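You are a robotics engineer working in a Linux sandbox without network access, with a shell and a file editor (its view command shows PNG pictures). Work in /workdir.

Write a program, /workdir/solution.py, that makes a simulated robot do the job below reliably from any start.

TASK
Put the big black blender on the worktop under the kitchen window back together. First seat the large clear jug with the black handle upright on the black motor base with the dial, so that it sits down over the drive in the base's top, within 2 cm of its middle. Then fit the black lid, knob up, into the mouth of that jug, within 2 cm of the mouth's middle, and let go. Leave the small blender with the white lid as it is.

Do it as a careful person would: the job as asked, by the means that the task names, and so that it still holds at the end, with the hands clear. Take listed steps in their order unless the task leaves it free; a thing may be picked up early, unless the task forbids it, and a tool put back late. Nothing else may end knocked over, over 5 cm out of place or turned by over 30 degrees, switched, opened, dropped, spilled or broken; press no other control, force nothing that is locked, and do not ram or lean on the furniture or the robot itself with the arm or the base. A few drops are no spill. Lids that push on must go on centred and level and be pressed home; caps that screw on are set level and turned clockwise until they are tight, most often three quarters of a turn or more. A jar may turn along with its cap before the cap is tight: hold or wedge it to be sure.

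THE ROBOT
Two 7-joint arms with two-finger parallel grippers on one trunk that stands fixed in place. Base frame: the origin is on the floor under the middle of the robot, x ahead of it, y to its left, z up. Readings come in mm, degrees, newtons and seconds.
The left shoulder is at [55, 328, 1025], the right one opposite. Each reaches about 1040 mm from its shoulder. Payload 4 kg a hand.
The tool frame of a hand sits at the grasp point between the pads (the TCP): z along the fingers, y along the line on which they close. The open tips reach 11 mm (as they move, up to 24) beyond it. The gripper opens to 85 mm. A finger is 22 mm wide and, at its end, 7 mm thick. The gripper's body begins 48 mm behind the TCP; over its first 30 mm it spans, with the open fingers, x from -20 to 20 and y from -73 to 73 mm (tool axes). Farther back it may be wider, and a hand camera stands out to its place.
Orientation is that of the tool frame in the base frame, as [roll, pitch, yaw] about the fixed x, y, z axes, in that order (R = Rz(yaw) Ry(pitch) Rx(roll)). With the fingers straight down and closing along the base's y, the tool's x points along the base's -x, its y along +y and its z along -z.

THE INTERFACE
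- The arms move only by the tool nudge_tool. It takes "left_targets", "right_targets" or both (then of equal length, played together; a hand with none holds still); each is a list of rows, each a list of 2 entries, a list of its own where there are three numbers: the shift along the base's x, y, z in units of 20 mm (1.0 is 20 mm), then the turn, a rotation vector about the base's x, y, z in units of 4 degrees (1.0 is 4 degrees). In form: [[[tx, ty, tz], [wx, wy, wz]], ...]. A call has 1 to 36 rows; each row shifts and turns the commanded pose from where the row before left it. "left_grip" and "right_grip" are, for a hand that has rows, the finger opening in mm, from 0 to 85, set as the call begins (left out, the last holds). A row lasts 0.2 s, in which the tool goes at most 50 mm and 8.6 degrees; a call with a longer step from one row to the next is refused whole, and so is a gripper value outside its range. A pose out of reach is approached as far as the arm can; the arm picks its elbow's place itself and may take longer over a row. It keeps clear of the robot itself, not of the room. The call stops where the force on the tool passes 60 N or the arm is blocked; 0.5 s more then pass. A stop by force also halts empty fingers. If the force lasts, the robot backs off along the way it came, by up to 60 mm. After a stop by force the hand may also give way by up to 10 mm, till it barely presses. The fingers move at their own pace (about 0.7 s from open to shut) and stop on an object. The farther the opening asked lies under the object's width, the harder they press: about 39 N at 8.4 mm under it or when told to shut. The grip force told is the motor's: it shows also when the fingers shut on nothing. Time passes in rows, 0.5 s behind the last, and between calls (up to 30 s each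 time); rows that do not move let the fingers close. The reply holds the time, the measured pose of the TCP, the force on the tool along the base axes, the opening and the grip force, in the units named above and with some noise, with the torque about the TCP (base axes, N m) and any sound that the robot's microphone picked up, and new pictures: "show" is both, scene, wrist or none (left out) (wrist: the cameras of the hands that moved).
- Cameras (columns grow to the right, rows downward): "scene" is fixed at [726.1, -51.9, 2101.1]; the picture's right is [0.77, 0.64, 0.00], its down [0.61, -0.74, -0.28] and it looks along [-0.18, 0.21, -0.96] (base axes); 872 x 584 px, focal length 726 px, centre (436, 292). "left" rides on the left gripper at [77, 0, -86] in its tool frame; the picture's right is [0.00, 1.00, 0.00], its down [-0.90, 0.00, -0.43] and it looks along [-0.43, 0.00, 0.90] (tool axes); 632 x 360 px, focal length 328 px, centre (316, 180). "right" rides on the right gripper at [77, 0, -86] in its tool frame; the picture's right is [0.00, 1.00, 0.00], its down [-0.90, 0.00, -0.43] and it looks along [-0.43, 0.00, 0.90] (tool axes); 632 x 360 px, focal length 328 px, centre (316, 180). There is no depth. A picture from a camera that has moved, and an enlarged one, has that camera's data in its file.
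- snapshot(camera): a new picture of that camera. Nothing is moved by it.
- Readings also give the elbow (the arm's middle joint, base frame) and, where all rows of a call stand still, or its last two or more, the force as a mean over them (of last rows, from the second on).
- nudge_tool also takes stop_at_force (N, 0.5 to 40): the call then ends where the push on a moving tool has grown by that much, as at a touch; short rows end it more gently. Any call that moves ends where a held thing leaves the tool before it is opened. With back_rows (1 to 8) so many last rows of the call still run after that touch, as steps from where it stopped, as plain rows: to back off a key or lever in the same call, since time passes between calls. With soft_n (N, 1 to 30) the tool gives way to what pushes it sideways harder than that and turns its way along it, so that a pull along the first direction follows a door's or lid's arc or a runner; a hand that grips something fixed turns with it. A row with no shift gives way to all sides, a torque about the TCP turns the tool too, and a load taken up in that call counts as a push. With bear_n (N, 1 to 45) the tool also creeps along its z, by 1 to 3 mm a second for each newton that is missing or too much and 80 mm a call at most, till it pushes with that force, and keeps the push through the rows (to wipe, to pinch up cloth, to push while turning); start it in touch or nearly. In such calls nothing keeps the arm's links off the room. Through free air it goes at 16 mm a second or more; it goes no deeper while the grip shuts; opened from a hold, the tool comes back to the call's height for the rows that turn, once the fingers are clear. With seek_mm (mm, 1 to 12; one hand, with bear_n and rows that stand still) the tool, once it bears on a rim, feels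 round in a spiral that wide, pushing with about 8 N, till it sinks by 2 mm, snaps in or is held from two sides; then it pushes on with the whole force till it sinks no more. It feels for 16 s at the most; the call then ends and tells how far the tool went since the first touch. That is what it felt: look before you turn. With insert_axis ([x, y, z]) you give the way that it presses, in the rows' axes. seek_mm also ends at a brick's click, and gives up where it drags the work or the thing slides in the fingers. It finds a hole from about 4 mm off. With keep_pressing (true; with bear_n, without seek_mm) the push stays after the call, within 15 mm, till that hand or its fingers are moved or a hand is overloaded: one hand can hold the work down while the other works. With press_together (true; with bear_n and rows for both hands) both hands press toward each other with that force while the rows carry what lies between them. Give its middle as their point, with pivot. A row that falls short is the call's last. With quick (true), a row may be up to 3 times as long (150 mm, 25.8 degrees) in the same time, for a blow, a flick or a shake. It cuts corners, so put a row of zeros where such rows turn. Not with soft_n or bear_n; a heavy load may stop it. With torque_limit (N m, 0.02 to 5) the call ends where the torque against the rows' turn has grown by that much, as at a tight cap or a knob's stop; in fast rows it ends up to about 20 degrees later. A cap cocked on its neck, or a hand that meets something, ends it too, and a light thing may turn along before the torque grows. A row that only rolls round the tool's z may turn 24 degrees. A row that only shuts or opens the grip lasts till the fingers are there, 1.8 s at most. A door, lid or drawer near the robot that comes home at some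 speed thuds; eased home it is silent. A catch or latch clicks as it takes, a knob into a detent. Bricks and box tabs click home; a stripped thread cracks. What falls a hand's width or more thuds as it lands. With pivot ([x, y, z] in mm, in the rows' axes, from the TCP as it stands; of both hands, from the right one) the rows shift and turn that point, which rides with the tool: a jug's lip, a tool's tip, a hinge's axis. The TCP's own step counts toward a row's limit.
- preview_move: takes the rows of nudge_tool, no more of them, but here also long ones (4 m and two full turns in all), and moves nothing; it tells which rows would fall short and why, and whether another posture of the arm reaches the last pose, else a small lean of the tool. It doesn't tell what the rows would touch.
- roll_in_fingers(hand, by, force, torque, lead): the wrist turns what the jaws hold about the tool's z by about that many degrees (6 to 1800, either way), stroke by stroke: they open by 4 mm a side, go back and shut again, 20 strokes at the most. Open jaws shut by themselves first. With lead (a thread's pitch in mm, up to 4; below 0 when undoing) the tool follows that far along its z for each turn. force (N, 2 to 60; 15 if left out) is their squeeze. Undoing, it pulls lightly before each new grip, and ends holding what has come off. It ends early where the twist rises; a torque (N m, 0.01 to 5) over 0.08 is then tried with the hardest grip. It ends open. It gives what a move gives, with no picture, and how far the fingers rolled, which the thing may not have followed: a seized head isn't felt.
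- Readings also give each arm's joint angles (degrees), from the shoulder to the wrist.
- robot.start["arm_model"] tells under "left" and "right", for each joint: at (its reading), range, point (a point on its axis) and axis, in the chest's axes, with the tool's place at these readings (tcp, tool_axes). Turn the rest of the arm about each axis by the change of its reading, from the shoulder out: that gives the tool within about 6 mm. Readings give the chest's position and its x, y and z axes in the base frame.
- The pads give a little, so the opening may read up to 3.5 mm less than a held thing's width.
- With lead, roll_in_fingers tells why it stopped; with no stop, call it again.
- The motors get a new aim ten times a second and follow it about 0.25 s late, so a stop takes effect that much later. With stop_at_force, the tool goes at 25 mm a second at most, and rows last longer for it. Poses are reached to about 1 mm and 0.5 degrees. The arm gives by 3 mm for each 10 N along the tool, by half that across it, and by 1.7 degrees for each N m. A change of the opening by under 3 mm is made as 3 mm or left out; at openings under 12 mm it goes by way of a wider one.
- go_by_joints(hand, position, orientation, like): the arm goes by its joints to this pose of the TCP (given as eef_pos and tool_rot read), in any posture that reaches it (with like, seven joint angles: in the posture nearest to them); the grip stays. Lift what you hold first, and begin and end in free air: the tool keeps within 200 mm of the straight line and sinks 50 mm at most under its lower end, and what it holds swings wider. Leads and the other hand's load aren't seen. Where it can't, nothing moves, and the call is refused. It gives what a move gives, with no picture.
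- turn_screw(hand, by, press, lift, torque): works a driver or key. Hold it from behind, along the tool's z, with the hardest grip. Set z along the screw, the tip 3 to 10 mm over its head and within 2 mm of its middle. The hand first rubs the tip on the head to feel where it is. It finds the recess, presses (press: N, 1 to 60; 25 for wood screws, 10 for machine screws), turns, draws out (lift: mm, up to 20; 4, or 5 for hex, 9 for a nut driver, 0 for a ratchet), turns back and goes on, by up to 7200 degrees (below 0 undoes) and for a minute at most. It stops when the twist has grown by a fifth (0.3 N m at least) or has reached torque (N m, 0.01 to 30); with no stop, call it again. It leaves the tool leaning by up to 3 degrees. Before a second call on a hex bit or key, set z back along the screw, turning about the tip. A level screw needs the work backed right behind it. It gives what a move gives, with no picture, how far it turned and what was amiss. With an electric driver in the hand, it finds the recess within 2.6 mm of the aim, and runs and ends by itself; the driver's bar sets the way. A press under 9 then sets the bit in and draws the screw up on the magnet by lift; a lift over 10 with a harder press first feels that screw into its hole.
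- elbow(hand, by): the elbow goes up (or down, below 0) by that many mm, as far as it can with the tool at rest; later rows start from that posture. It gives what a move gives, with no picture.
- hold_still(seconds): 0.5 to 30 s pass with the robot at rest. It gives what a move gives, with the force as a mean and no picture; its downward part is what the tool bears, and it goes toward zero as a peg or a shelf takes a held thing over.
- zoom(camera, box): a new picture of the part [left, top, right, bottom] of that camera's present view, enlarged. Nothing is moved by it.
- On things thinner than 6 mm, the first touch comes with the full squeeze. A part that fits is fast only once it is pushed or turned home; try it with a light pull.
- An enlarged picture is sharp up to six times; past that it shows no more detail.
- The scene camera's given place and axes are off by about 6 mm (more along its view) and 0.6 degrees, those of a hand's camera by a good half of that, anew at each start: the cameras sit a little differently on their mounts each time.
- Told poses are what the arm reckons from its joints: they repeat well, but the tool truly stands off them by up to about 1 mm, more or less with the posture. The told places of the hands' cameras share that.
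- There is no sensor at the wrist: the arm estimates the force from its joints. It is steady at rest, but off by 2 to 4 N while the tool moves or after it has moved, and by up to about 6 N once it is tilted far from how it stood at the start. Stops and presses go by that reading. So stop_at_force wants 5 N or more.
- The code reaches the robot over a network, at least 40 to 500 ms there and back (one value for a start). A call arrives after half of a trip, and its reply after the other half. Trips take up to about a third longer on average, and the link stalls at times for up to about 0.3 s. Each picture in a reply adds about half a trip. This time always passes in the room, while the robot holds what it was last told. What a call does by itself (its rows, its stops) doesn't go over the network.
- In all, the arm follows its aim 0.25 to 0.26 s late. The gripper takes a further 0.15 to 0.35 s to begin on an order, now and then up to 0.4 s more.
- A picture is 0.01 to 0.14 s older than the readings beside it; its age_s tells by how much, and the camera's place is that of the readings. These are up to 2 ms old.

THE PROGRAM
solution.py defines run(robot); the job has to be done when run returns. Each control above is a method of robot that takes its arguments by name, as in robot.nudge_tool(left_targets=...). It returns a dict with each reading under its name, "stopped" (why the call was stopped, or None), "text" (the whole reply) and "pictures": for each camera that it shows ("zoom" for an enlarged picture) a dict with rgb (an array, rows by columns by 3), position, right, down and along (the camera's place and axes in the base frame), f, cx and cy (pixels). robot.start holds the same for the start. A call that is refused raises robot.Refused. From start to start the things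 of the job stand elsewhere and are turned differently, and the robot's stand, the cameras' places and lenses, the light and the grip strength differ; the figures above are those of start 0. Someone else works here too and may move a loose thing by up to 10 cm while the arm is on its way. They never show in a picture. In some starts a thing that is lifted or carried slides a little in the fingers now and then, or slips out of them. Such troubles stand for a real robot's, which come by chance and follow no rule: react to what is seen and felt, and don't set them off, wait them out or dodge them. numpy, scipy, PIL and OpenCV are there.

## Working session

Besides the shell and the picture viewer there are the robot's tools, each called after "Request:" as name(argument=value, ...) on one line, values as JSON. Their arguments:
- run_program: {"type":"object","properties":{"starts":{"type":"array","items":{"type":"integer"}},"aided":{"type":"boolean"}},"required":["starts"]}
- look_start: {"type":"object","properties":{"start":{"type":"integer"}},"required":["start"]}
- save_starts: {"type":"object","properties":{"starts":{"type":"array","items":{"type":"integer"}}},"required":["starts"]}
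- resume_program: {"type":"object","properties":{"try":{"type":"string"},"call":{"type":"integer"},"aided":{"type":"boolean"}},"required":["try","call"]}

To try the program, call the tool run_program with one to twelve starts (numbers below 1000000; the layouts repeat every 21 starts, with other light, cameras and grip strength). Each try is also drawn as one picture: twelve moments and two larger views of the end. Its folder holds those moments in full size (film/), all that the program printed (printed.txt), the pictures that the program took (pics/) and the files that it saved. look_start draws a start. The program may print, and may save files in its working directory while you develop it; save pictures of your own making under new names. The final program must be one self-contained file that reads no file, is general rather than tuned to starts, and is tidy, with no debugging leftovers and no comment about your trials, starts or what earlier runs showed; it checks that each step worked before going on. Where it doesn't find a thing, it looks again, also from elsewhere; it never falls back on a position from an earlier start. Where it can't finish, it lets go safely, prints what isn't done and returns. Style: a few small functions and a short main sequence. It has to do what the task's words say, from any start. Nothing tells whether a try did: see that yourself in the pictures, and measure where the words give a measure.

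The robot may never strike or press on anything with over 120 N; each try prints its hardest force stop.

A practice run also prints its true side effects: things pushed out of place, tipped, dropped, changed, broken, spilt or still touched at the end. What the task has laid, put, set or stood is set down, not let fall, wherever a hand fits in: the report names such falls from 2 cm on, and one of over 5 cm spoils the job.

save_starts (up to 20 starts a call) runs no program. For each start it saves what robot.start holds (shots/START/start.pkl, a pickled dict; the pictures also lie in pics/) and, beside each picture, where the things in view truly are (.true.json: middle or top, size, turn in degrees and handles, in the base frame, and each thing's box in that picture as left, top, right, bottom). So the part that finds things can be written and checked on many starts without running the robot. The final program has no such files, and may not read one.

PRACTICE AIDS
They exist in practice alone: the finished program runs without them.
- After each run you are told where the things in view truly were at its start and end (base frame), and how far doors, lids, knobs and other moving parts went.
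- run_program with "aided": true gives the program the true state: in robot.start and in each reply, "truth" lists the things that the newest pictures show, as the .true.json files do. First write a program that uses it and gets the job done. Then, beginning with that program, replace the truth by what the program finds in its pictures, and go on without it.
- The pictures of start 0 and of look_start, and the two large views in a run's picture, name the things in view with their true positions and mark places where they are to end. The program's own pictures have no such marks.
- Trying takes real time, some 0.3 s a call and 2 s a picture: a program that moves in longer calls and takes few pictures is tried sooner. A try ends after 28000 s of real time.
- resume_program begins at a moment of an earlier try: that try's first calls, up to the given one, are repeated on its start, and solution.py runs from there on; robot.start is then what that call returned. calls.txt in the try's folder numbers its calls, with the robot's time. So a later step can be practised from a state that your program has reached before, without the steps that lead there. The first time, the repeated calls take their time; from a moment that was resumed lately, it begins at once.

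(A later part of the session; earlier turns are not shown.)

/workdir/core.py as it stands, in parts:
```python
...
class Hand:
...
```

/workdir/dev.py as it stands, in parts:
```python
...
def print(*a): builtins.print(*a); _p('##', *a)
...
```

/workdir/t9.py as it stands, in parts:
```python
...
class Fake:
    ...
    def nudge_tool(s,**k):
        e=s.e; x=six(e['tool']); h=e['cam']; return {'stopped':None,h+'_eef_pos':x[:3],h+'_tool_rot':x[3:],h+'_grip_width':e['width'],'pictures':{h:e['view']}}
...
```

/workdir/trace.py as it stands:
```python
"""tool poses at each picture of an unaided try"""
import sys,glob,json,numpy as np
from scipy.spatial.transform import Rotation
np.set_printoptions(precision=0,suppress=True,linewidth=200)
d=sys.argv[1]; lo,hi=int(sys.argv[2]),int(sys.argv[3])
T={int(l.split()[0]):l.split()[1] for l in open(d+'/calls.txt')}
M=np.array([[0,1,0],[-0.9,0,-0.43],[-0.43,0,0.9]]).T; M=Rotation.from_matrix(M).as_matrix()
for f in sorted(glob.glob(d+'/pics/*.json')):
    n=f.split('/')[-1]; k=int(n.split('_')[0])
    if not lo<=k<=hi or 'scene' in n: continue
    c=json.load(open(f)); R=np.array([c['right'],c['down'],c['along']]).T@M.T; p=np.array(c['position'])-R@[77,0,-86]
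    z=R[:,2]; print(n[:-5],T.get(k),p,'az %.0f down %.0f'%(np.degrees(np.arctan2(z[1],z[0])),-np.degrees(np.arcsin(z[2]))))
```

Request:
run_program(starts=[131,132,133,134,135,136,137,138,139,140,141])

```text
start 131: the program ran to its end; ended at 249 s after 108 calls; force stops 0; side effects: none; picture: runs/051_start131/film.png
truly, at the start (base frame, mm): blender jug middle [548.0, -105.0, 1043.0], turned -90.0 degrees; jug blender base top [830.0, 425.0, 1080.0], turned -90.0 degrees; blender lid middle [566.0, 333.0, 946.0], turned -68.0 degrees; jug blender jug mouth top [548.0, -78.0, 1152.0], turned -90.0 degrees; dishwasher tablet middle [401.0, 572.0, 937.0], turned 1.0 degrees; dishwasher tablet dish middle [418.0, 586.0, 935.0], turned 0.0 degrees; jug blender paddle middle [548.0, -78.0, 943.0], turned to 0.0 degrees (shut 0.0, open 360.0); personal blender mix button middle [708.0, 250.0, 1000.0], slid to -0.0 (shut 0.0, open 2.0); air fryer right start button middle [714.0, -170.0, 1189.0], slid to -0.0 (shut 0.0, open 2.0); jug blender speed dial middle [728.0, 425.0, 985.0], turned to 0.0 degrees (shut 0.0, open 120.0); blender cup middle [760.0, 250.0, 1138.0], turned -90.0 degrees; personal blender paddle middle [760.0, 250.0, 1093.0], turned to 0.0 degrees (shut 0.0, open 360.0); cup lid middle [760.0, 250.0, 1213.0], turned -90.0 degrees; personal blender middle [760.0, 250.0, 1004.0], turned -90.0 degrees; air fryer left start button middle [714.0, 80.0, 1189.0], slid to -0.0 (shut 0.0, open 2.0); strawberry middle [626.0, 644.0, 944.0], turned -88.0 degrees
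truly, at the end (base frame, mm): blender jug middle [829.0, 398.0, 1198.0], turned -90.0 degrees; jug blender base top [830.0, 425.0, 1080.0], turned -90.0 degrees; blender lid middle [825.0, 425.0, 1328.0], turned -89.0 degrees; jug blender jug mouth top [829.0, 426.0, 1307.0], turned -90.0 degrees; dishwasher tablet middle [401.0, 572.0, 937.0], turned 1.0 degrees
truly, parts that move: jug blender paddle turns from 0 (shut) to 360 (open) degrees: 0 at the start, 0 to 0 on the way, 0 at the end; personal blender mix button slides from 0 (shut) to 2 (open) mm: -0 at the start, -0 to -0 on the way, -0 at the end; air fryer right start button slides from 0 (shut) to 2 (open) mm: -0 at the start, -0 to -0 on the way, -0 at the end; jug blender speed dial turns from 0 (shut) to 120 (open) degrees: 0 at the start, 0 to 0 on the way, 0 at the end; personal blender paddle turns from 0 (shut) to 360 (open) degrees: 0 at the start, 0 to 0 on the way, 0 at the end; air fryer left start button slides from 0 (shut) to 2 (open) mm: -0 at the start, -0 to -0 on the way, -0 at the end; air fryer heat dial turns from 0 (shut) to 210 (open) degrees: 0 at the start, 0 to 0 on the way, 0 at the end; air fryer right basket slides from 0 (shut) to 200 (open) mm: 0 at the start, 0 to 0 on the way, 0 at the end
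The jug is seated on its base and the lid is in its mouth.

start 132: the program ran to its end; ended at 236 s after 110 calls; force stops 0; side effects: none; picture: runs/051_start132/film.png
truly, at the start (base frame, mm): blender jug middle [567.0, -89.0, 1043.0], turned -90.0 degrees; jug blender base top [830.0, 425.0, 1080.0], turned -90.0 degrees; blender lid middle [566.0, 214.0, 946.0], turned -118.0 degrees; jug blender jug mouth top [567.0, -62.0, 1152.0], turned -90.0 degrees; dishwasher tablet middle [401.0, 572.0, 937.0], turned 1.0 degrees; dishwasher tablet dish middle [418.0, 586.0, 935.0], turned 0.0 degrees; personal blender mix button middle [708.0, 250.0, 1000.0], slid to -0.0 (shut 0.0, open 2.0); air fryer right start button middle [714.0, -170.0, 1189.0], slid to -0.0 (shut 0.0, open 2.0); jug blender paddle middle [567.0, -62.0, 943.0], turned to 0.0 degrees (shut 0.0, open 360.0); jug blender speed dial middle [728.0, 425.0, 985.0], turned to 0.0 degrees (shut 0.0, open 120.0); blender cup middle [760.0, 250.0, 1138.0], turned -90.0 degrees; personal blender paddle middle [760.0, 250.0, 1093.0], turned to 0.0 degrees (shut 0.0, open 360.0); cup lid middle [760.0, 250.0, 1213.0], turned -90.0 degrees; personal blender middle [760.0, 250.0, 1004.0], turned -90.0 degrees; air fryer left start button middle [714.0, 80.0, 1189.0], slid to -0.0 (shut 0.0, open 2.0); strawberry middle [626.0, 644.0, 944.0], turned -88.0 degrees
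truly, at the end (base frame, mm): blender jug middle [831.0, 398.0, 1198.0], turned -90.0 degrees; jug blender base top [830.0, 425.0, 1080.0], turned -90.0 degrees; blender lid middle [832.0, 426.0, 1328.0], turned -90.0 degrees; jug blender jug mouth top [831.0, 426.0, 1307.0], turned -90.0 degrees; dishwasher tablet middle [401.0, 572.0, 937.0], turned 1.0 degrees
truly, parts that move: personal blender mix button slides from 0 (shut) to 2 (open) mm: -0 at the start, -0 to -0 on the way, -0 at the end; air fryer right start button slides from 0 (shut) to 2 (open) mm: -0 at the start, -0 to -0 on the way, -0 at the end; jug blender paddle turns from 0 (shut) to 360 (open) degrees: 0 at the start, 0 to 0 on the way, 0 at the end; jug blender speed dial turns from 0 (shut) to 120 (open) degrees: 0 at the start, 0 to 0 on the way, 0 at the end; personal blender paddle turns from 0 (shut) to 360 (open) degrees: 0 at the start, 0 to 0 on the way, 0 at the end; air fryer left start button slides from 0 (shut) to 2 (open) mm: -0 at the start, -0 to -0 on the way, -0 at the end; air fryer heat dial turns from 0 (shut) to 210 (open) degrees: 0 at the start, 0 to 0 on the way, 0 at the end; air fryer right basket slides from 0 (shut) to 200 (open) mm: 0 at the start, 0 to 0 on the way, 0 at the end
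The jug is seated on its base and the lid is in its mouth.

start 133: the program ran to its end; ended at 324 s after 156 calls; force stops 0; side effects: none; picture: runs/051_start133/film.png
truly, at the start (base frame, mm): blender jug middle [454.0, 132.0, 1043.0], turned -90.0 degrees; jug blender base top [680.0, 425.0, 1080.0], turned -90.0 degrees; blender lid middle [473.0, 445.0, 946.0], turned 68.0 degrees; jug blender jug mouth top [454.0, 159.0, 1152.0], turned -90.0 degrees; personal blender mix button middle [558.0, 250.0, 1000.0], slid to -0.0 (shut 0.0, open 2.0); cup lid middle [610.0, 250.0, 1213.0], turned -90.0 degrees; jug blender speed dial middle [578.0, 425.0, 985.0], turned to 0.0 degrees (shut 0.0, open 120.0); jug blender paddle middle [454.0, 159.0, 943.0], turned to 0.0 degrees (shut 0.0, open 360.0); personal blender middle [610.0, 250.0, 1004.0], turned -90.0 degrees; dishwasher tablet middle [251.0, 572.0, 937.0], turned 1.0 degrees; dishwasher tablet dish middle [268.0, 586.0, 935.0], turned 0.0 degrees; jug blender middle [680.0, 425.0, 1006.0], turned -90.0 degrees; air fryer heat dial middle [557.0, -45.0, 1189.0], turned to 0.0 degrees (shut 0.0, open 210.0); air fryer right basket middle [651.0, -141.0, 1002.0], slid to 0.0 (shut 0.0, open 200.0); paper towel roll middle [620.0, -600.0, 1073.0], turned -90.0 degrees; utensil holder middle [710.0, -410.0, 1010.0], turned -100.0 degrees
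truly, at the end (base frame, mm): blender jug middle [680.0, 397.0, 1198.0], turned -90.0 degrees; jug blender base top [680.0, 425.0, 1080.0], turned -90.0 degrees; blender lid middle [680.0, 425.0, 1328.0], turned 1.0 degrees; jug blender jug mouth top [680.0, 425.0, 1307.0], turned -90.0 degrees; cup lid middle [610.0, 250.0, 1213.0], turned -90.0 degrees; blender cup middle [610.0, 250.0, 1138.0], turned -90.0 degrees; paper towel roll middle [620.0, -600.0, 1073.0], turned -90.0 degrees; jug blender paddle middle [680.0, 425.0, 1098.0], turned to 0.3 degrees (shut 0.0, open 360.0); jug blender speed dial middle [578.0, 425.0, 985.0], turned to 0.0 degrees (shut 0.0, open 120.0); air fryer right start button middle [564.0, -170.0, 1189.0], slid to -0.0 (shut 0.0, open 2.0); corner bowl cupboard door middle [322.0, 624.0, 1701.0], turned to 0.0 degrees (shut 0.0, open 105.0); dishwasher tablet middle [251.0, 572.0, 937.0], turned 1.0 degrees
truly, parts that move: personal blender mix button slides from 0 (shut) to 2 (open) mm: -0 at the start, -0 to -0 on the way, -0 at the end; jug blender speed dial turns from 0 (shut) to 120 (open) degrees: 0 at the start, 0 to 0 on the way, 0 at the end; jug blender paddle turns from 0 (shut) to 360 (open) degrees: 0 at the start, 0 to 0.3 on the way, 0.3 at the end; air fryer heat dial turns from 0 (shut) to 210 (open) degrees: 0 at the start, 0 to 0 on the way, 0 at the end; air fryer right basket slides from 0 (shut) to 200 (open) mm: 0 at the start, 0 to 0 on the way, 0 at the end; corner bowl cupboard door turns from 0 (shut) to 105 (open) degrees: 0 at the start, 0 to 0 on the way, 0 at the end; personal blender paddle turns from 0 (shut) to 360 (open) degrees: 0 at the start, 0 to 0 on the way, 0 at the end; air fryer left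 start button slides from 0 (shut) to 2 (open) mm: -0 at the start, -0 to -0 on the way, -0 at the end
Trying again: the jug is not where it was expected.
Trying again: the lid had to be turned first.
The jug is seated on its base and the lid is in its mouth.

start 134: the program ran to its end; ended at 279 s after 126 calls; force stops 0; side effects: none; picture: runs/051_start134/film.png
truly, at the start (base frame, mm): blender jug middle [488.0, -74.0, 1043.0], turned -90.0 degrees; jug blender base top [730.0, 425.0, 1080.0], turned -90.0 degrees; blender lid middle [492.0, 445.0, 946.0], turned 118.0 degrees; jug blender jug mouth top [488.0, -47.0, 1152.0], turned -90.0 degrees; air fryer right start button middle [614.0, -170.0, 1189.0], slid to -0.0 (shut 0.0, open 2.0); blender cup middle [660.0, 250.0, 1138.0], turned -90.0 degrees; jug blender speed dial middle [628.0, 425.0, 985.0], turned to 0.0 degrees (shut 0.0, open 120.0); cup lid middle [660.0, 250.0, 1213.0], turned -90.0 degrees; dishwasher tablet middle [301.0, 572.0, 937.0], turned 1.0 degrees; dishwasher tablet dish middle [318.0, 586.0, 935.0], turned 0.0 degrees; personal blender middle [660.0, 250.0, 1004.0], turned -90.0 degrees; air fryer left start button middle [614.0, 80.0, 1189.0], slid to -0.0 (shut 0.0, open 2.0); jug blender paddle middle [488.0, -47.0, 943.0], turned to 0.0 degrees (shut 0.0, open 360.0); air fryer heat dial middle [607.0, -45.0, 1189.0], turned to 0.0 degrees (shut 0.0, open 210.0); jug blender middle [730.0, 425.0, 1006.0], turned -90.0 degrees; strawberry middle [526.0, 644.0, 944.0], turned -88.0 degrees
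truly, at the end (base frame, mm): blender jug middle [731.0, 397.0, 1198.0], turned -91.0 degrees; jug blender base top [730.0, 425.0, 1080.0], turned -90.0 degrees; blender lid middle [732.0, 421.0, 1328.0], turned 88.0 degrees; jug blender jug mouth top [731.0, 424.0, 1307.0], turned -91.0 degrees; cup lid middle [660.0, 250.0, 1213.0], turned -90.0 degrees; blender cup middle [660.0, 250.0, 1138.0], turned -90.0 degrees; air fryer left start button middle [614.0, 80.0, 1189.0], slid to -0.0 (shut 0.0, open 2.0); dishwasher tablet middle [301.0, 572.0, 937.0], turned 1.0 degrees; corner bowl cupboard door middle [372.0, 624.0, 1701.0], turned to 0.0 degrees (shut 0.0, open 105.0); dishwasher tablet dish middle [318.0, 586.0, 935.0], turned 0.0 degrees
truly, parts that move: air fryer right start button slides from 0 (shut) to 2 (open) mm: -0 at the start, -0 to -0 on the way, -0 at the end; jug blender speed dial turns from 0 (shut) to 120 (open) degrees: 0 at the start, 0 to 0 on the way, 0 at the end; air fryer left start button slides from 0 (shut) to 2 (open) mm: -0 at the start, -0 to -0 on the way, -0 at the end; jug blender paddle turns from 0 (shut) to 360 (open) degrees: 0 at the start, 0 to 0.1 on the way, 0.1 at the end; air fryer heat dial turns from 0 (shut) to 210 (open) degrees: 0 at the start, 0 to 0 on the way, 0 at the end; air fryer right basket slides from 0 (shut) to 200 (open) mm: 0 at the start, 0 to 0 on the way, 0 at the end; corner bowl cupboard door turns from 0 (shut) to 105 (open) degrees: 0 at the start, 0 to 0 on the way, 0 at the end; personal blender paddle turns from 0 (shut) to 360 (open) degrees: 0 at the start, 0 to 0 on the way, 0 at the end
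Trying again: the jug is not where it was expected.
The jug is seated on its base and the lid is in its mouth.

start 135: the program ran to its end; ended at 272 s after 110 calls; force stops 0; side effects: none; picture: runs/051_start135/film.png
truly, at the start (base frame, mm): blender jug middle [476.0, 42.0, 1043.0], turned -90.0 degrees; jug blender base top [730.0, 475.0, 1080.0], turned -90.0 degrees; blender lid middle [545.0, 466.0, 946.0], turned -96.0 degrees; jug blender jug mouth top [476.0, 69.0, 1152.0], turned -90.0 degrees; personal blender mix button middle [608.0, 300.0, 1000.0], slid to -0.0 (shut 0.0, open 2.0); blender cup middle [660.0, 300.0, 1138.0], turned -90.0 degrees; personal blender paddle middle [660.0, 300.0, 1093.0], turned to 0.0 degrees (shut 0.0, open 360.0); cup lid middle [660.0, 300.0, 1213.0], turned -90.0 degrees; personal blender middle [660.0, 300.0, 1004.0], turned -90.0 degrees; air fryer left start button middle [614.0, 130.0, 1189.0], slid to -0.0 (shut 0.0, open 2.0); jug blender speed dial middle [628.0, 475.0, 985.0], turned to 0.0 degrees (shut 0.0, open 120.0); air fryer right start button middle [614.0, -120.0, 1189.0], slid to -0.0 (shut 0.0, open 2.0); jug blender paddle middle [476.0, 69.0, 943.0], turned to 0.0 degrees (shut 0.0, open 360.0); dishwasher tablet dish middle [318.0, 636.0, 935.0], turned 0.0 degrees; paper towel roll middle [670.0, -550.0, 1073.0], turned -90.0 degrees; jug blender middle [730.0, 475.0, 1006.0], turned -90.0 degrees
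truly, at the end (base frame, mm): blender jug middle [731.0, 448.0, 1198.0], turned -90.0 degrees; jug blender base top [730.0, 475.0, 1080.0], turned -90.0 degrees; blender lid middle [728.0, 471.0, 1328.0], turned -93.0 degrees; jug blender jug mouth top [731.0, 475.0, 1307.0], turned -90.0 degrees; cup lid middle [660.0, 300.0, 1213.0], turned -90.0 degrees; blender cup middle [660.0, 300.0, 1138.0], turned -90.0 degrees; air fryer left start button middle [614.0, 130.0, 1189.0], slid to -0.0 (shut 0.0, open 2.0); personal blender paddle middle [660.0, 300.0, 1093.0], turned to 0.0 degrees (shut 0.0, open 360.0); personal blender mix button middle [608.0, 300.0, 1000.0], slid to -0.0 (shut 0.0, open 2.0); paper towel roll middle [670.0, -550.0, 1073.0], turned -90.0 degrees
truly, parts that move: personal blender mix button slides from 0 (shut) to 2 (open) mm: -0 at the start, -0 to -0 on the way, -0 at the end; personal blender paddle turns from 0 (shut) to 360 (open) degrees: 0 at the start, 0 to 0 on the way, 0 at the end; air fryer left start button slides from 0 (shut) to 2 (open) mm: -0 at the start, -0 to -0 on the way, -0 at the end; jug blender speed dial turns from 0 (shut) to 120 (open) degrees: 0 at the start, 0 to 0 on the way, 0 at the end; air fryer right start button slides from 0 (shut) to 2 (open) mm: -0 at the start, -0 to -0 on the way, -0 at the end; jug blender paddle turns from 0 (shut) to 360 (open) degrees: 0 at the start, 0 to 0 on the way, -0 at the end; air fryer heat dial turns from 0 (shut) to 210 (open) degrees: 0 at the start, 0 to 0 on the way, 0 at the end; air fryer right basket slides from 0 (shut) to 200 (open) mm: 0 at the start, 0 to 0 on the way, 0 at the end
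The jug is seated on its base and the lid is in its mouth.

start 136: the program ran to its end; ended at 244 s after 108 calls; force stops 0; side effects: none; picture: runs/051_start136/film.png
truly, at the start (base frame, mm): blender jug middle [516.0, 148.0, 1043.0], turned -90.0 degrees; jug blender base top [730.0, 425.0, 1080.0], turned -90.0 degrees; blender lid middle [508.0, 449.0, 946.0], turned 128.0 degrees; jug blender jug mouth top [516.0, 175.0, 1152.0], turned -90.0 degrees; personal blender mix button middle [608.0, 250.0, 1000.0], slid to -0.0 (shut 0.0, open 2.0); jug blender paddle middle [516.0, 175.0, 943.0], turned to 0.0 degrees (shut 0.0, open 360.0); blender cup middle [660.0, 250.0, 1138.0], turned -90.0 degrees; personal blender paddle middle [660.0, 250.0, 1093.0], turned to 0.0 degrees (shut 0.0, open 360.0); jug blender speed dial middle [628.0, 425.0, 985.0], turned to 0.0 degrees (shut 0.0, open 120.0); cup lid middle [660.0, 250.0, 1213.0], turned -90.0 degrees; dishwasher tablet middle [301.0, 572.0, 937.0], turned 1.0 degrees; dishwasher tablet dish middle [318.0, 586.0, 935.0], turned 0.0 degrees; personal blender middle [660.0, 250.0, 1004.0], turned -90.0 degrees; air fryer left start button middle [614.0, 80.0, 1189.0], slid to -0.0 (shut 0.0, open 2.0); air fryer heat dial middle [607.0, -45.0, 1189.0], turned to 0.0 degrees (shut 0.0, open 210.0); jug blender middle [730.0, 425.0, 1006.0], turned -90.0 degrees
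truly, at the end (base frame, mm): blender jug middle [731.0, 398.0, 1198.0], turned -90.0 degrees; jug blender base top [730.0, 425.0, 1080.0], turned -90.0 degrees; blender lid middle [730.0, 426.0, 1328.0], turned 91.0 degrees; jug blender jug mouth top [731.0, 425.0, 1307.0], turned -90.0 degrees; cup lid middle [660.0, 250.0, 1213.0], turned -90.0 degrees; blender cup middle [660.0, 250.0, 1138.0], turned -90.0 degrees; personal blender paddle middle [660.0, 250.0, 1093.0], turned to 0.0 degrees (shut 0.0, open 360.0); air fryer left start button middle [614.0, 80.0, 1189.0], slid to -0.0 (shut 0.0, open 2.0); dishwasher tablet middle [301.0, 572.0, 937.0], turned 1.0 degrees; corner bowl cupboard door middle [372.0, 624.0, 1701.0], turned to 0.0 degrees (shut 0.0, open 105.0); dishwasher tablet dish middle [318.0, 586.0, 935.0], turned 0.0 degrees
truly, parts that move: personal blender mix button slides from 0 (shut) to 2 (open) mm: -0 at the start, -0 to -0 on the way, -0 at the end; jug blender paddle turns from 0 (shut) to 360 (open) degrees: 0 at the start, 0 to 0 on the way, 0 at the end; personal blender paddle turns from 0 (shut) to 360 (open) degrees: 0 at the start, 0 to 0 on the way, 0 at the end; jug blender speed dial turns from 0 (shut) to 120 (open) degrees: 0 at the start, 0 to 0 on the way, 0 at the end; air fryer left start button slides from 0 (shut) to 2 (open) mm: -0 at the start, -0 to -0 on the way, -0 at the end; air fryer heat dial turns from 0 (shut) to 210 (open) degrees: 0 at the start, 0 to 0 on the way, 0 at the end; air fryer right basket slides from 0 (shut) to 200 (open) mm: 0 at the start, 0 to 0 on the way, 0 at the end; corner bowl cupboard door turns from 0 (shut) to 105 (open) degrees: 0 at the start, 0 to 0 on the way, 0 at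 the end
The jug is seated on its base and the lid is in its mouth.

start 137: the program ran to its end; ended at 234 s after 110 calls; force stops 0; side effects: none; picture: runs/051_start137/film.png
truly, at the start (base frame, mm): blender jug middle [517.0, 31.0, 1043.0], turned -90.0 degrees; jug blender base top [730.0, 525.0, 1080.0], turned -90.0 degrees; blender lid middle [472.0, 504.0, 946.0], turned -166.0 degrees; jug blender jug mouth top [517.0, 58.0, 1152.0], turned -90.0 degrees; personal blender mix button middle [608.0, 350.0, 1000.0], slid to -0.0 (shut 0.0, open 2.0); blender cup middle [660.0, 350.0, 1138.0], turned -90.0 degrees; personal blender paddle middle [660.0, 350.0, 1093.0], turned to 0.0 degrees (shut 0.0, open 360.0); air fryer left start button middle [614.0, 180.0, 1189.0], slid to -0.0 (shut 0.0, open 2.0); cup lid middle [660.0, 350.0, 1213.0], turned -90.0 degrees; personal blender middle [660.0, 350.0, 1004.0], turned -90.0 degrees; paper towel roll middle [670.0, -500.0, 1073.0], turned -90.0 degrees; jug blender speed dial middle [628.0, 525.0, 985.0], turned to 0.0 degrees (shut 0.0, open 120.0); air fryer right start button middle [614.0, -70.0, 1189.0], slid to -0.0 (shut 0.0, open 2.0); jug blender paddle middle [517.0, 58.0, 943.0], turned to 0.0 degrees (shut 0.0, open 360.0); air fryer heat dial middle [607.0, 55.0, 1189.0], turned to 0.0 degrees (shut 0.0, open 210.0); paper towel stand middle [670.0, -500.0, 1082.0], turned -90.0 degrees
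truly, at the end (base frame, mm): blender jug middle [730.0, 500.0, 1198.0], turned -90.0 degrees; jug blender base top [730.0, 525.0, 1080.0], turned -90.0 degrees; blender lid middle [728.0, 528.0, 1328.0], turned 180.0 degrees; jug blender jug mouth top [730.0, 527.0, 1307.0], turned -90.0 degrees; cup lid middle [660.0, 350.0, 1213.0], turned -90.0 degrees; air fryer left start button middle [614.0, 180.0, 1189.0], slid to -0.0 (shut 0.0, open 2.0); blender cup middle [660.0, 350.0, 1138.0], turned -90.0 degrees; personal blender paddle middle [660.0, 350.0, 1093.0], turned to 0.0 degrees (shut 0.0, open 360.0); personal blender mix button middle [608.0, 350.0, 1000.0], slid to -0.0 (shut 0.0, open 2.0); paper towel roll middle [670.0, -500.0, 1073.0], turned -90.0 degrees; air fryer heat dial middle [607.0, 55.0, 1189.0], turned to 0.0 degrees (shut 0.0, open 210.0)
truly, parts that move: personal blender mix button slides from 0 (shut) to 2 (open) mm: -0 at the start, -0 to -0 on the way, -0 at the end; personal blender paddle turns from 0 (shut) to 360 (open) degrees: 0 at the start, 0 to 0 on the way, 0 at the end; air fryer left start button slides from 0 (shut) to 2 (open) mm: -0 at the start, -0 to -0 on the way, -0 at the end; jug blender speed dial turns from 0 (shut) to 120 (open) degrees: 0 at the start, 0 to 0 on the way, 0 at the end; air fryer right start button slides from 0 (shut) to 2 (open) mm: -0 at the start, -0 to -0 on the way, -0 at the end; jug blender paddle turns from 0 (shut) to 360 (open) degrees: 0 at the start, -0.1 to 0 on the way, -0.1 at the end; air fryer heat dial turns from 0 (shut) to 210 (open) degrees: 0 at the start, 0 to 0 on the way, 0 at the end; air fryer right basket slides from 0 (shut) to 200 (open) mm: 0 at the start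, 0 to 0 on the way, 0 at the end
The jug is seated on its base and the lid is in its mouth.

start 138: the program ran to its end; ended at 233 s after 108 calls; force stops 0; side effects: none; picture: runs/051_start138/film.png
truly, at the start (base frame, mm): blender jug middle [509.0, 163.0, 1043.0], turned -90.0 degrees; jug blender base top [780.0, 425.0, 1080.0], turned -90.0 degrees; blender lid middle [536.0, 425.0, 946.0], turned -172.0 degrees; jug blender jug mouth top [509.0, 190.0, 1152.0], turned -90.0 degrees; jug blender paddle middle [509.0, 190.0, 943.0], turned to 0.0 degrees (shut 0.0, open 360.0); dishwasher tablet middle [351.0, 572.0, 937.0], turned 1.0 degrees; dishwasher tablet dish middle [368.0, 586.0, 935.0], turned 0.0 degrees; air fryer right start button middle [664.0, -170.0, 1189.0], slid to -0.0 (shut 0.0, open 2.0); blender cup middle [710.0, 250.0, 1138.0], turned -90.0 degrees; jug blender speed dial middle [678.0, 425.0, 985.0], turned to 0.0 degrees (shut 0.0, open 120.0); cup lid middle [710.0, 250.0, 1213.0], turned -90.0 degrees; personal blender middle [710.0, 250.0, 1004.0], turned -90.0 degrees; air fryer left start button middle [664.0, 80.0, 1189.0], slid to -0.0 (shut 0.0, open 2.0); air fryer heat dial middle [657.0, -45.0, 1189.0], turned to 0.0 degrees (shut 0.0, open 210.0); strawberry middle [576.0, 644.0, 944.0], turned -88.0 degrees; strawberry middle [617.0, 643.0, 944.0], turned -93.0 degrees
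truly, at the end (base frame, mm): blender jug middle [781.0, 398.0, 1198.0], turned -89.0 degrees; jug blender base top [780.0, 425.0, 1080.0], turned -90.0 degrees; blender lid middle [777.0, 421.0, 1328.0], turned 180.0 degrees; jug blender jug mouth top [780.0, 425.0, 1307.0], turned -89.0 degrees; cup lid middle [710.0, 250.0, 1213.0], turned -90.0 degrees; dishwasher tablet middle [351.0, 572.0, 937.0], turned 1.0 degrees
truly, parts that move: jug blender paddle turns from 0 (shut) to 360 (open) degrees: 0 at the start, 0 to 0 on the way, -0 at the end; air fryer right start button slides from 0 (shut) to 2 (open) mm: -0 at the start, -0 to -0 on the way, -0 at the end; jug blender speed dial turns from 0 (shut) to 120 (open) degrees: 0 at the start, 0 to 0 on the way, 0 at the end; air fryer left start button slides from 0 (shut) to 2 (open) mm: -0 at the start, -0 to -0 on the way, -0 at the end; air fryer heat dial turns from 0 (shut) to 210 (open) degrees: 0 at the start, 0 to 0 on the way, 0 at the end; air fryer right basket slides from 0 (shut) to 200 (open) mm: 0 at the start, 0 to 0 on the way, 0 at the end; personal blender paddle turns from 0 (shut) to 360 (open) degrees: 0 at the start, 0 to 0 on the way, 0 at the end; personal blender mix button slides from 0 (shut) to 2 (open) mm: -0 at the start, -0 to -0 on the way, -0 at the end
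The jug is seated on its base and the lid is in its mouth.

start 139: the program ran to its end; ended at 275 s after 121 calls; force stops 0; side effects: blender jug tipped; blender jug was dropped, not set down; picture: runs/051_start139/film.png
truly, at the start (base frame, mm): blender jug middle [546.0, 125.0, 1043.0], turned -90.0 degrees; jug blender base top [780.0, 425.0, 1080.0], turned -90.0 degrees; blender lid middle [545.0, 467.0, 946.0], turned -36.0 degrees; jug blender jug mouth top [546.0, 152.0, 1152.0], turned -90.0 degrees; dishwasher tablet middle [351.0, 572.0, 937.0], turned 1.0 degrees; jug blender paddle middle [546.0, 152.0, 943.0], turned to 0.0 degrees (shut 0.0, open 360.0); dishwasher tablet dish middle [368.0, 586.0, 935.0], turned 0.0 degrees; jug blender speed dial middle [678.0, 425.0, 985.0], turned to 0.0 degrees (shut 0.0, open 120.0); cup lid middle [710.0, 250.0, 1213.0], turned -90.0 degrees; personal blender middle [710.0, 250.0, 1004.0], turned -90.0 degrees; air fryer heat dial middle [657.0, -45.0, 1189.0], turned to 0.0 degrees (shut 0.0, open 210.0); strawberry middle [576.0, 644.0, 944.0], turned -88.0 degrees; strawberry middle [617.0, 643.0, 944.0], turned -93.0 degrees; jug blender middle [780.0, 425.0, 1006.0], turned -90.0 degrees; paper towel roll middle [720.0, -600.0, 1073.0], turned -90.0 degrees; strawberry dish middle [600.0, 660.0, 936.0], turned -90.0 degrees
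truly, at the end (base frame, mm): blender jug middle [360.0, 118.0, 57.0], turned -153.0 degrees; jug blender base top [780.0, 425.0, 1080.0], turned -90.0 degrees; blender lid middle [545.0, 467.0, 946.0], turned -36.0 degrees; jug blender jug mouth top [430.0, 30.0, 72.0], turned -153.0 degrees; cup lid middle [710.0, 250.0, 1213.0], turned -90.0 degrees; dishwasher tablet middle [351.0, 572.0, 937.0], turned 1.0 degrees
truly, parts that move: jug blender paddle turns from 0 (shut) to 360 (open) degrees: 0 at the start, 0 to 0.9 on the way, 0.9 at the end; jug blender speed dial turns from 0 (shut) to 120 (open) degrees: 0 at the start, 0 to 0 on the way, 0 at the end; air fryer heat dial turns from 0 (shut) to 210 (open) degrees: 0 at the start, 0 to 0 on the way, 0 at the end; air fryer right basket slides from 0 (shut) to 200 (open) mm: 0 at the start, 0 to 0 on the way, 0 at the end; air fryer left start button slides from 0 (shut) to 2 (open) mm: -0 at the start, -0 to -0 on the way, -0 at the end; personal blender paddle turns from 0 (shut) to 360 (open) degrees: 0 at the start, 0 to 0 on the way, 0 at the end; personal blender mix button slides from 0 (shut) to 2 (open) mm: -0 at the start, -0 to -0 on the way, -0 at the end; air fryer left basket slides from 0 (shut) to 200 (open) mm: 0 at the start, 0 to 0 on the way, 0 at the end
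Trying again: the fingers hold nothing.
Trying again: the jug is not to be seen.
Trying again: the jug is not to be seen.
Trying again: the jug is not to be seen.
Trying again: the jug is not to be seen.
Not done: the jug is not on its base and the lid is not on the jug (the jug is not to be seen).

start 140: the program ran to its end; ended at 266 s after 128 calls; force stops 0; side effects: none; picture: runs/051_start140/film.png
truly, at the start (base frame, mm): blender jug middle [474.0, -103.0, 1043.0], turned -90.0 degrees; jug blender base top [730.0, 425.0, 1080.0], turned -90.0 degrees; blender lid middle [481.0, 346.0, 946.0], turned 51.0 degrees; jug blender jug mouth top [474.0, -76.0, 1152.0], turned -90.0 degrees; personal blender mix button middle [608.0, 250.0, 1000.0], slid to -0.0 (shut 0.0, open 2.0); air fryer right start button middle [614.0, -170.0, 1189.0], slid to -0.0 (shut 0.0, open 2.0); blender cup middle [660.0, 250.0, 1138.0], turned -90.0 degrees; personal blender paddle middle [660.0, 250.0, 1093.0], turned to 0.0 degrees (shut 0.0, open 360.0); jug blender speed dial middle [628.0, 425.0, 985.0], turned to 0.0 degrees (shut 0.0, open 120.0); cup lid middle [660.0, 250.0, 1213.0], turned -90.0 degrees; dishwasher tablet middle [301.0, 572.0, 937.0], turned 1.0 degrees; dishwasher tablet dish middle [318.0, 586.0, 935.0], turned 0.0 degrees; personal blender middle [660.0, 250.0, 1004.0], turned -90.0 degrees; jug blender paddle middle [474.0, -76.0, 943.0], turned to 0.0 degrees (shut 0.0, open 360.0); air fryer left start button middle [614.0, 80.0, 1189.0], slid to -0.0 (shut 0.0, open 2.0); air fryer heat dial middle [607.0, -45.0, 1189.0], turned to 0.0 degrees (shut 0.0, open 210.0)
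truly, at the end (base frame, mm): blender jug middle [731.0, 400.0, 1198.0], turned -91.0 degrees; jug blender base top [730.0, 425.0, 1080.0], turned -90.0 degrees; blender lid middle [730.0, 427.0, 1328.0], turned 1.0 degrees; jug blender jug mouth top [731.0, 427.0, 1307.0], turned -91.0 degrees; cup lid middle [660.0, 250.0, 1213.0], turned -90.0 degrees; blender cup middle [660.0, 250.0, 1138.0], turned -90.0 degrees; personal blender paddle middle [660.0, 250.0, 1093.0], turned to 0.0 degrees (shut 0.0, open 360.0); air fryer left start button middle [614.0, 80.0, 1189.0], slid to -0.0 (shut 0.0, open 2.0); dishwasher tablet middle [301.0, 572.0, 937.0], turned 1.0 degrees; corner bowl cupboard door middle [372.0, 624.0, 1701.0], turned to 0.0 degrees (shut 0.0, open 105.0); dishwasher tablet dish middle [318.0, 586.0, 935.0], turned 0.0 degrees
truly, parts that move: personal blender mix button slides from 0 (shut) to 2 (open) mm: -0 at the start, -0 to -0 on the way, -0 at the end; air fryer right start button slides from 0 (shut) to 2 (open) mm: -0 at the start, -0 to -0 on the way, -0 at the end; personal blender paddle turns from 0 (shut) to 360 (open) degrees: 0 at the start, 0 to 0 on the way, 0 at the end; jug blender speed dial turns from 0 (shut) to 120 (open) degrees: 0 at the start, 0 to 0 on the way, 0 at the end; jug blender paddle turns from 0 (shut) to 360 (open) degrees: 0 at the start, -0.2 to 0.1 on the way, -0.1 at the end; air fryer left start button slides from 0 (shut) to 2 (open) mm: -0 at the start, -0 to -0 on the way, -0 at the end; air fryer heat dial turns from 0 (shut) to 210 (open) degrees: 0 at the start, 0 to 0 on the way, 0 at the end; air fryer right basket slides from 0 (shut) to 200 (open) mm: 0 at the start, 0 to 0 on the way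, 0 at the end
Trying again: the jug is not where it was expected.
The jug is seated on its base and the lid is in its mouth.

start 141: the program ran to its end; ended at 248 s after 108 calls; force stops 0; side effects: none; picture: runs/051_start141/film.png
truly, at the start (base frame, mm): blender jug middle [553.0, -61.0, 1043.0], turned -90.0 degrees; jug blender base top [830.0, 425.0, 1080.0], turned -90.0 degrees; blender lid middle [596.0, 420.0, 946.0], turned 110.0 degrees; jug blender jug mouth top [553.0, -34.0, 1152.0], turned -90.0 degrees; dishwasher tablet middle [401.0, 572.0, 937.0], turned 1.0 degrees; dishwasher tablet dish middle [418.0, 586.0, 935.0], turned 0.0 degrees; personal blender mix button middle [708.0, 250.0, 1000.0], slid to -0.0 (shut 0.0, open 2.0); air fryer right start button middle [714.0, -170.0, 1189.0], slid to -0.0 (shut 0.0, open 2.0); jug blender speed dial middle [728.0, 425.0, 985.0], turned to 0.0 degrees (shut 0.0, open 120.0); blender cup middle [760.0, 250.0, 1138.0], turned -90.0 degrees; jug blender paddle middle [553.0, -34.0, 943.0], turned to 0.0 degrees (shut 0.0, open 360.0); cup lid middle [760.0, 250.0, 1213.0], turned -90.0 degrees; personal blender middle [760.0, 250.0, 1004.0], turned -90.0 degrees; air fryer left start button middle [714.0, 80.0, 1189.0], slid to -0.0 (shut 0.0, open 2.0); strawberry middle [626.0, 644.0, 944.0], turned -88.0 degrees; air fryer heat dial middle [707.0, -45.0, 1189.0], turned to 0.0 degrees (shut 0.0, open 210.0)
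truly, at the end (base frame, mm): blender jug middle [830.0, 398.0, 1198.0], turned -90.0 degrees; jug blender base top [830.0, 425.0, 1080.0], turned -90.0 degrees; blender lid middle [830.0, 426.0, 1328.0], turned 91.0 degrees; jug blender jug mouth top [831.0, 425.0, 1307.0], turned -90.0 degrees; dishwasher tablet middle [401.0, 572.0, 937.0], turned 1.0 degrees
truly, parts that move: personal blender mix button slides from 0 (shut) to 2 (open) mm: -0 at the start, -0 to -0 on the way, -0 at the end; air fryer right start button slides from 0 (shut) to 2 (open) mm: -0 at the start, -0 to -0 on the way, -0 at the end; jug blender speed dial turns from 0 (shut) to 120 (open) degrees: 0 at the start, 0 to 0 on the way, 0 at the end; jug blender paddle turns from 0 (shut) to 360 (open) degrees: 0 at the start, 0 to 0 on the way, 0 at the end; air fryer left start button slides from 0 (shut) to 2 (open) mm: -0 at the start, -0 to -0 on the way, -0 at the end; air fryer heat dial turns from 0 (shut) to 210 (open) degrees: 0 at the start, 0 to 0 on the way, 0 at the end; air fryer right basket slides from 0 (shut) to 200 (open) mm: 0 at the start, 0 to 0 on the way, 0 at the end; air fryer left basket slides from 0 (shut) to 200 (open) mm: 0 at the start, 0 to 0 on the way, 0 at the end
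The jug is seated on its base and the lid is in its mouth.
```

```bash
cd /workdir; head -50 runs/051_start139/calls.txt | cut -c1-160; ls runs/051_start139/pics | grep png | tr '\n' ' '; ls runs/051_start139 runs/051_start139/film; python3 -W ignore trace.py runs/051_start139 10 50
```

```text
1 1.6 s nudge_tool
2 2.5 s nudge_tool
3 4.8 s nudge_tool
4 13.0 s go_by_joints
5 14.6 s nudge_tool
6 15.4 s nudge_tool
7 18.0 s nudge_tool
8 27.8 s go_by_joints
9 28.6 s nudge_tool
10 29.4 s nudge_tool
11 33.3 s nudge_tool
12 34.2 s nudge_tool
13 36.7 s preview_move
14 39.1 s nudge_tool
15 43.2 s nudge_tool
16 44.0 s nudge_tool
17 45.3 s nudge_tool
18 46.2 s nudge_tool
19 50.3 s nudge_tool
20 51.2 s nudge_tool
21 54.7 s nudge_tool
22 55.7 s nudge_tool
23 58.5 s nudge_tool
24 59.3 s nudge_tool
25 62.1 s nudge_tool
26 62.9 s nudge_tool
27 65.2 s nudge_tool
28 66.1 s nudge_tool
29 68.5 s nudge_tool
30 69.7 s nudge_tool
31 70.5 s nudge_tool
32 72.8 s nudge_tool
33 74.2 s nudge_tool
34 76.2 s nudge_tool
35 79.0 s nudge_tool
36 80.7 s nudge_tool
37 81.5 s nudge_tool
38 85.7 s nudge_tool
39 94.9 s go_by_joints
40 95.7 s nudge_tool
41 96.6 s go_by_joints
42 97.4 s nudge_tool
43 98.2 s nudge_tool
44 101.6 s nudge_tool
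45 102.4 s nudge_tool
46 106.3 s nudge_tool
47 107.1 s nudge_tool
48 112.8 s nudge_tool
49 113.6 s nudge_tool
50 120.6 s nudge_tool
000_left.png 000_right.png 000_scene.png 002_left.png 007_right.png 012_left.png 015_left.png 020_left.png 023_left.png 025_left.png 028_left.png 031_left.png 033_left.png 036_left.png 055_left.png 058_left.png 060_left.png 064_left.png 067_left.png 069_left.png 076_left.png 079_left.png 081_left.png 084_left.png 086_left.png 089_left.png 096_left.png 098_left.png 101_left.png 104_left.png 106_left.png 109_left.png 115_left.png 118_left.png 120_left.png 123_left.png 125_left.png 127_left.png 134_left.png 136_left.png 139_left.png 141_left.png 144_left.png 146_left.png runs/051_start139:
calls.txt
film
film.png
pics
printed.txt
solution.py

runs/051_start139/film:
00_0s.png
01_33s.png
02_45s.png
03_65s.png
04_81s.png
05_107s.png
06_121s.png
07_147s.png
08_174s.png
09_209s.png
10_232s.png
11_275s.png
012_left 34.2 [ 330.  380. 1330.] az -0 down 32
015_left 43.2 [ 339.  130. 1320.] az -7 down 40
020_left 51.2 [ 401.   37. 1249.] az 11 down 21
023_left 58.5 [ 423.   44. 1198.] az 9 down 16
025_left 62.1 [ 447.   48. 1156.] az 8 down 11
028_left 66.1 [ 474.   55. 1141.] az 6 down 5
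031_left 70.5 [ 500.   59. 1135.] az 6 down -1
033_left 74.2 [ 528.   62. 1134.] az 5 down -1
036_left 80.7 [ 550.   64. 1136.] az 5 down -1
```

View /workdir/runs/051_start139/film.png

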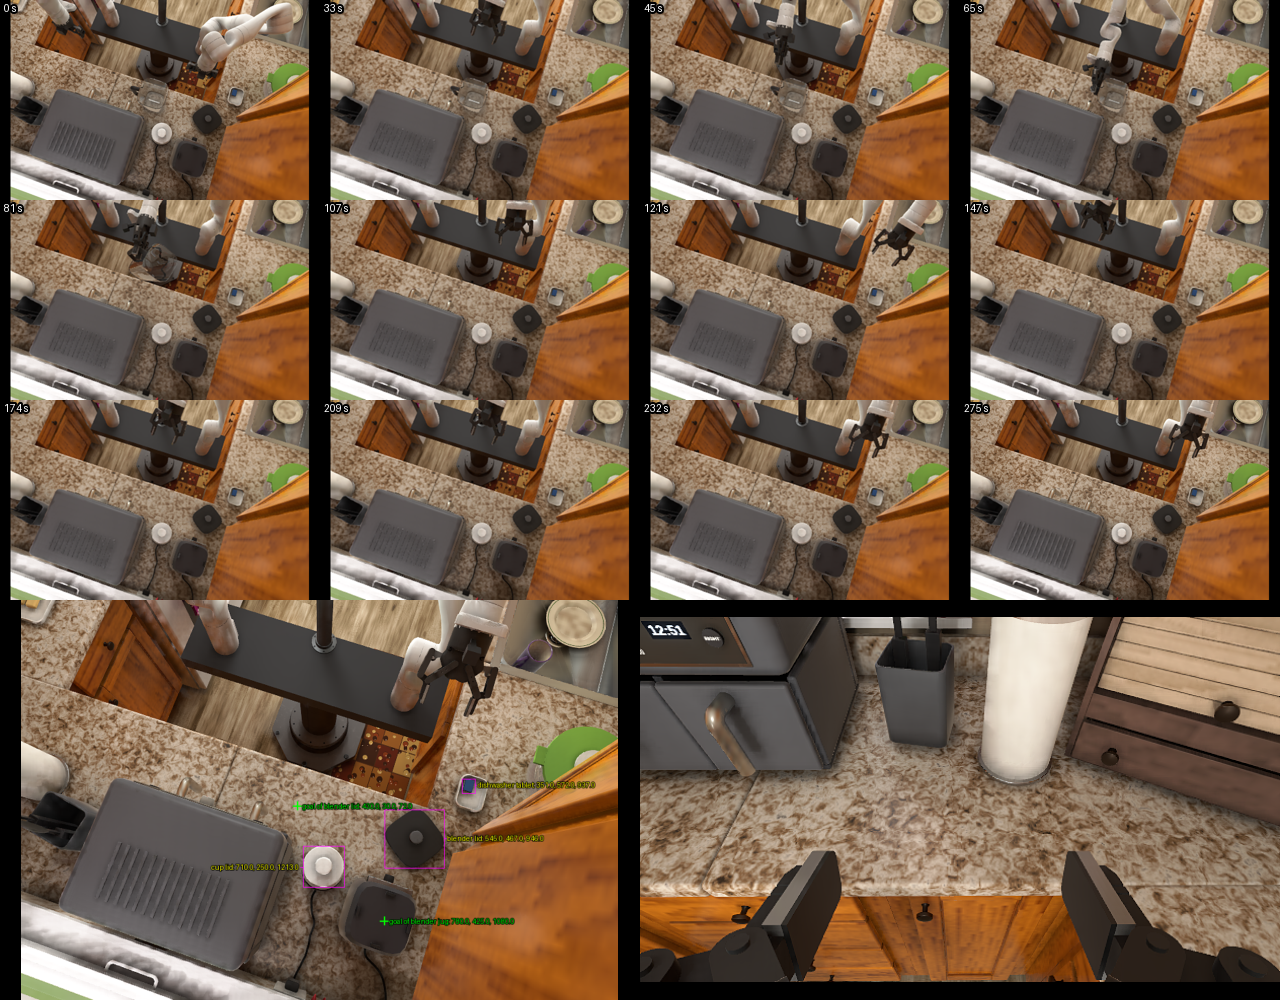

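```bash
cd /workdir && python3 -c "
import cv2,numpy as np
a=cv2.imread('runs/051_start139/film/03_65s.png');b=cv2.imread('runs/051_start139/film/04_81s.png');print(a.shape)
h,w=a.shape[:2]
c=lambda im: cv2.resize(im[:int(h*.62),int(w*.25):int(w*.72)],(632,560),interpolation=cv2.INTER_CUBIC)
p=[cv2.imread(f'runs/051_start139/pics/{n}_left.png') for n in ('033','036')]
cv2.imwrite('v_139.png',np.vstack([np.hstack([c(a),c(b)]),np.hstack(p)]))
"
cat > ex21.py <<'EOF'


def run(robot):
    print(robot.start['text'][:900])
    left, right = Hand(robot, 'left'), Hand(robot, 'right')
    r = robot.nudge_tool(left_targets=Hand.STILL * 3, show='both')
    print(r['text'][:500])
    for k, p in r['pictures'].items(): cv2.imwrite(f'now_{k}.png', p['rgb'][..., ::-1])
EOF
cat core.py ex21.py > solution.py
```

```text
(400, 640, 3)
```

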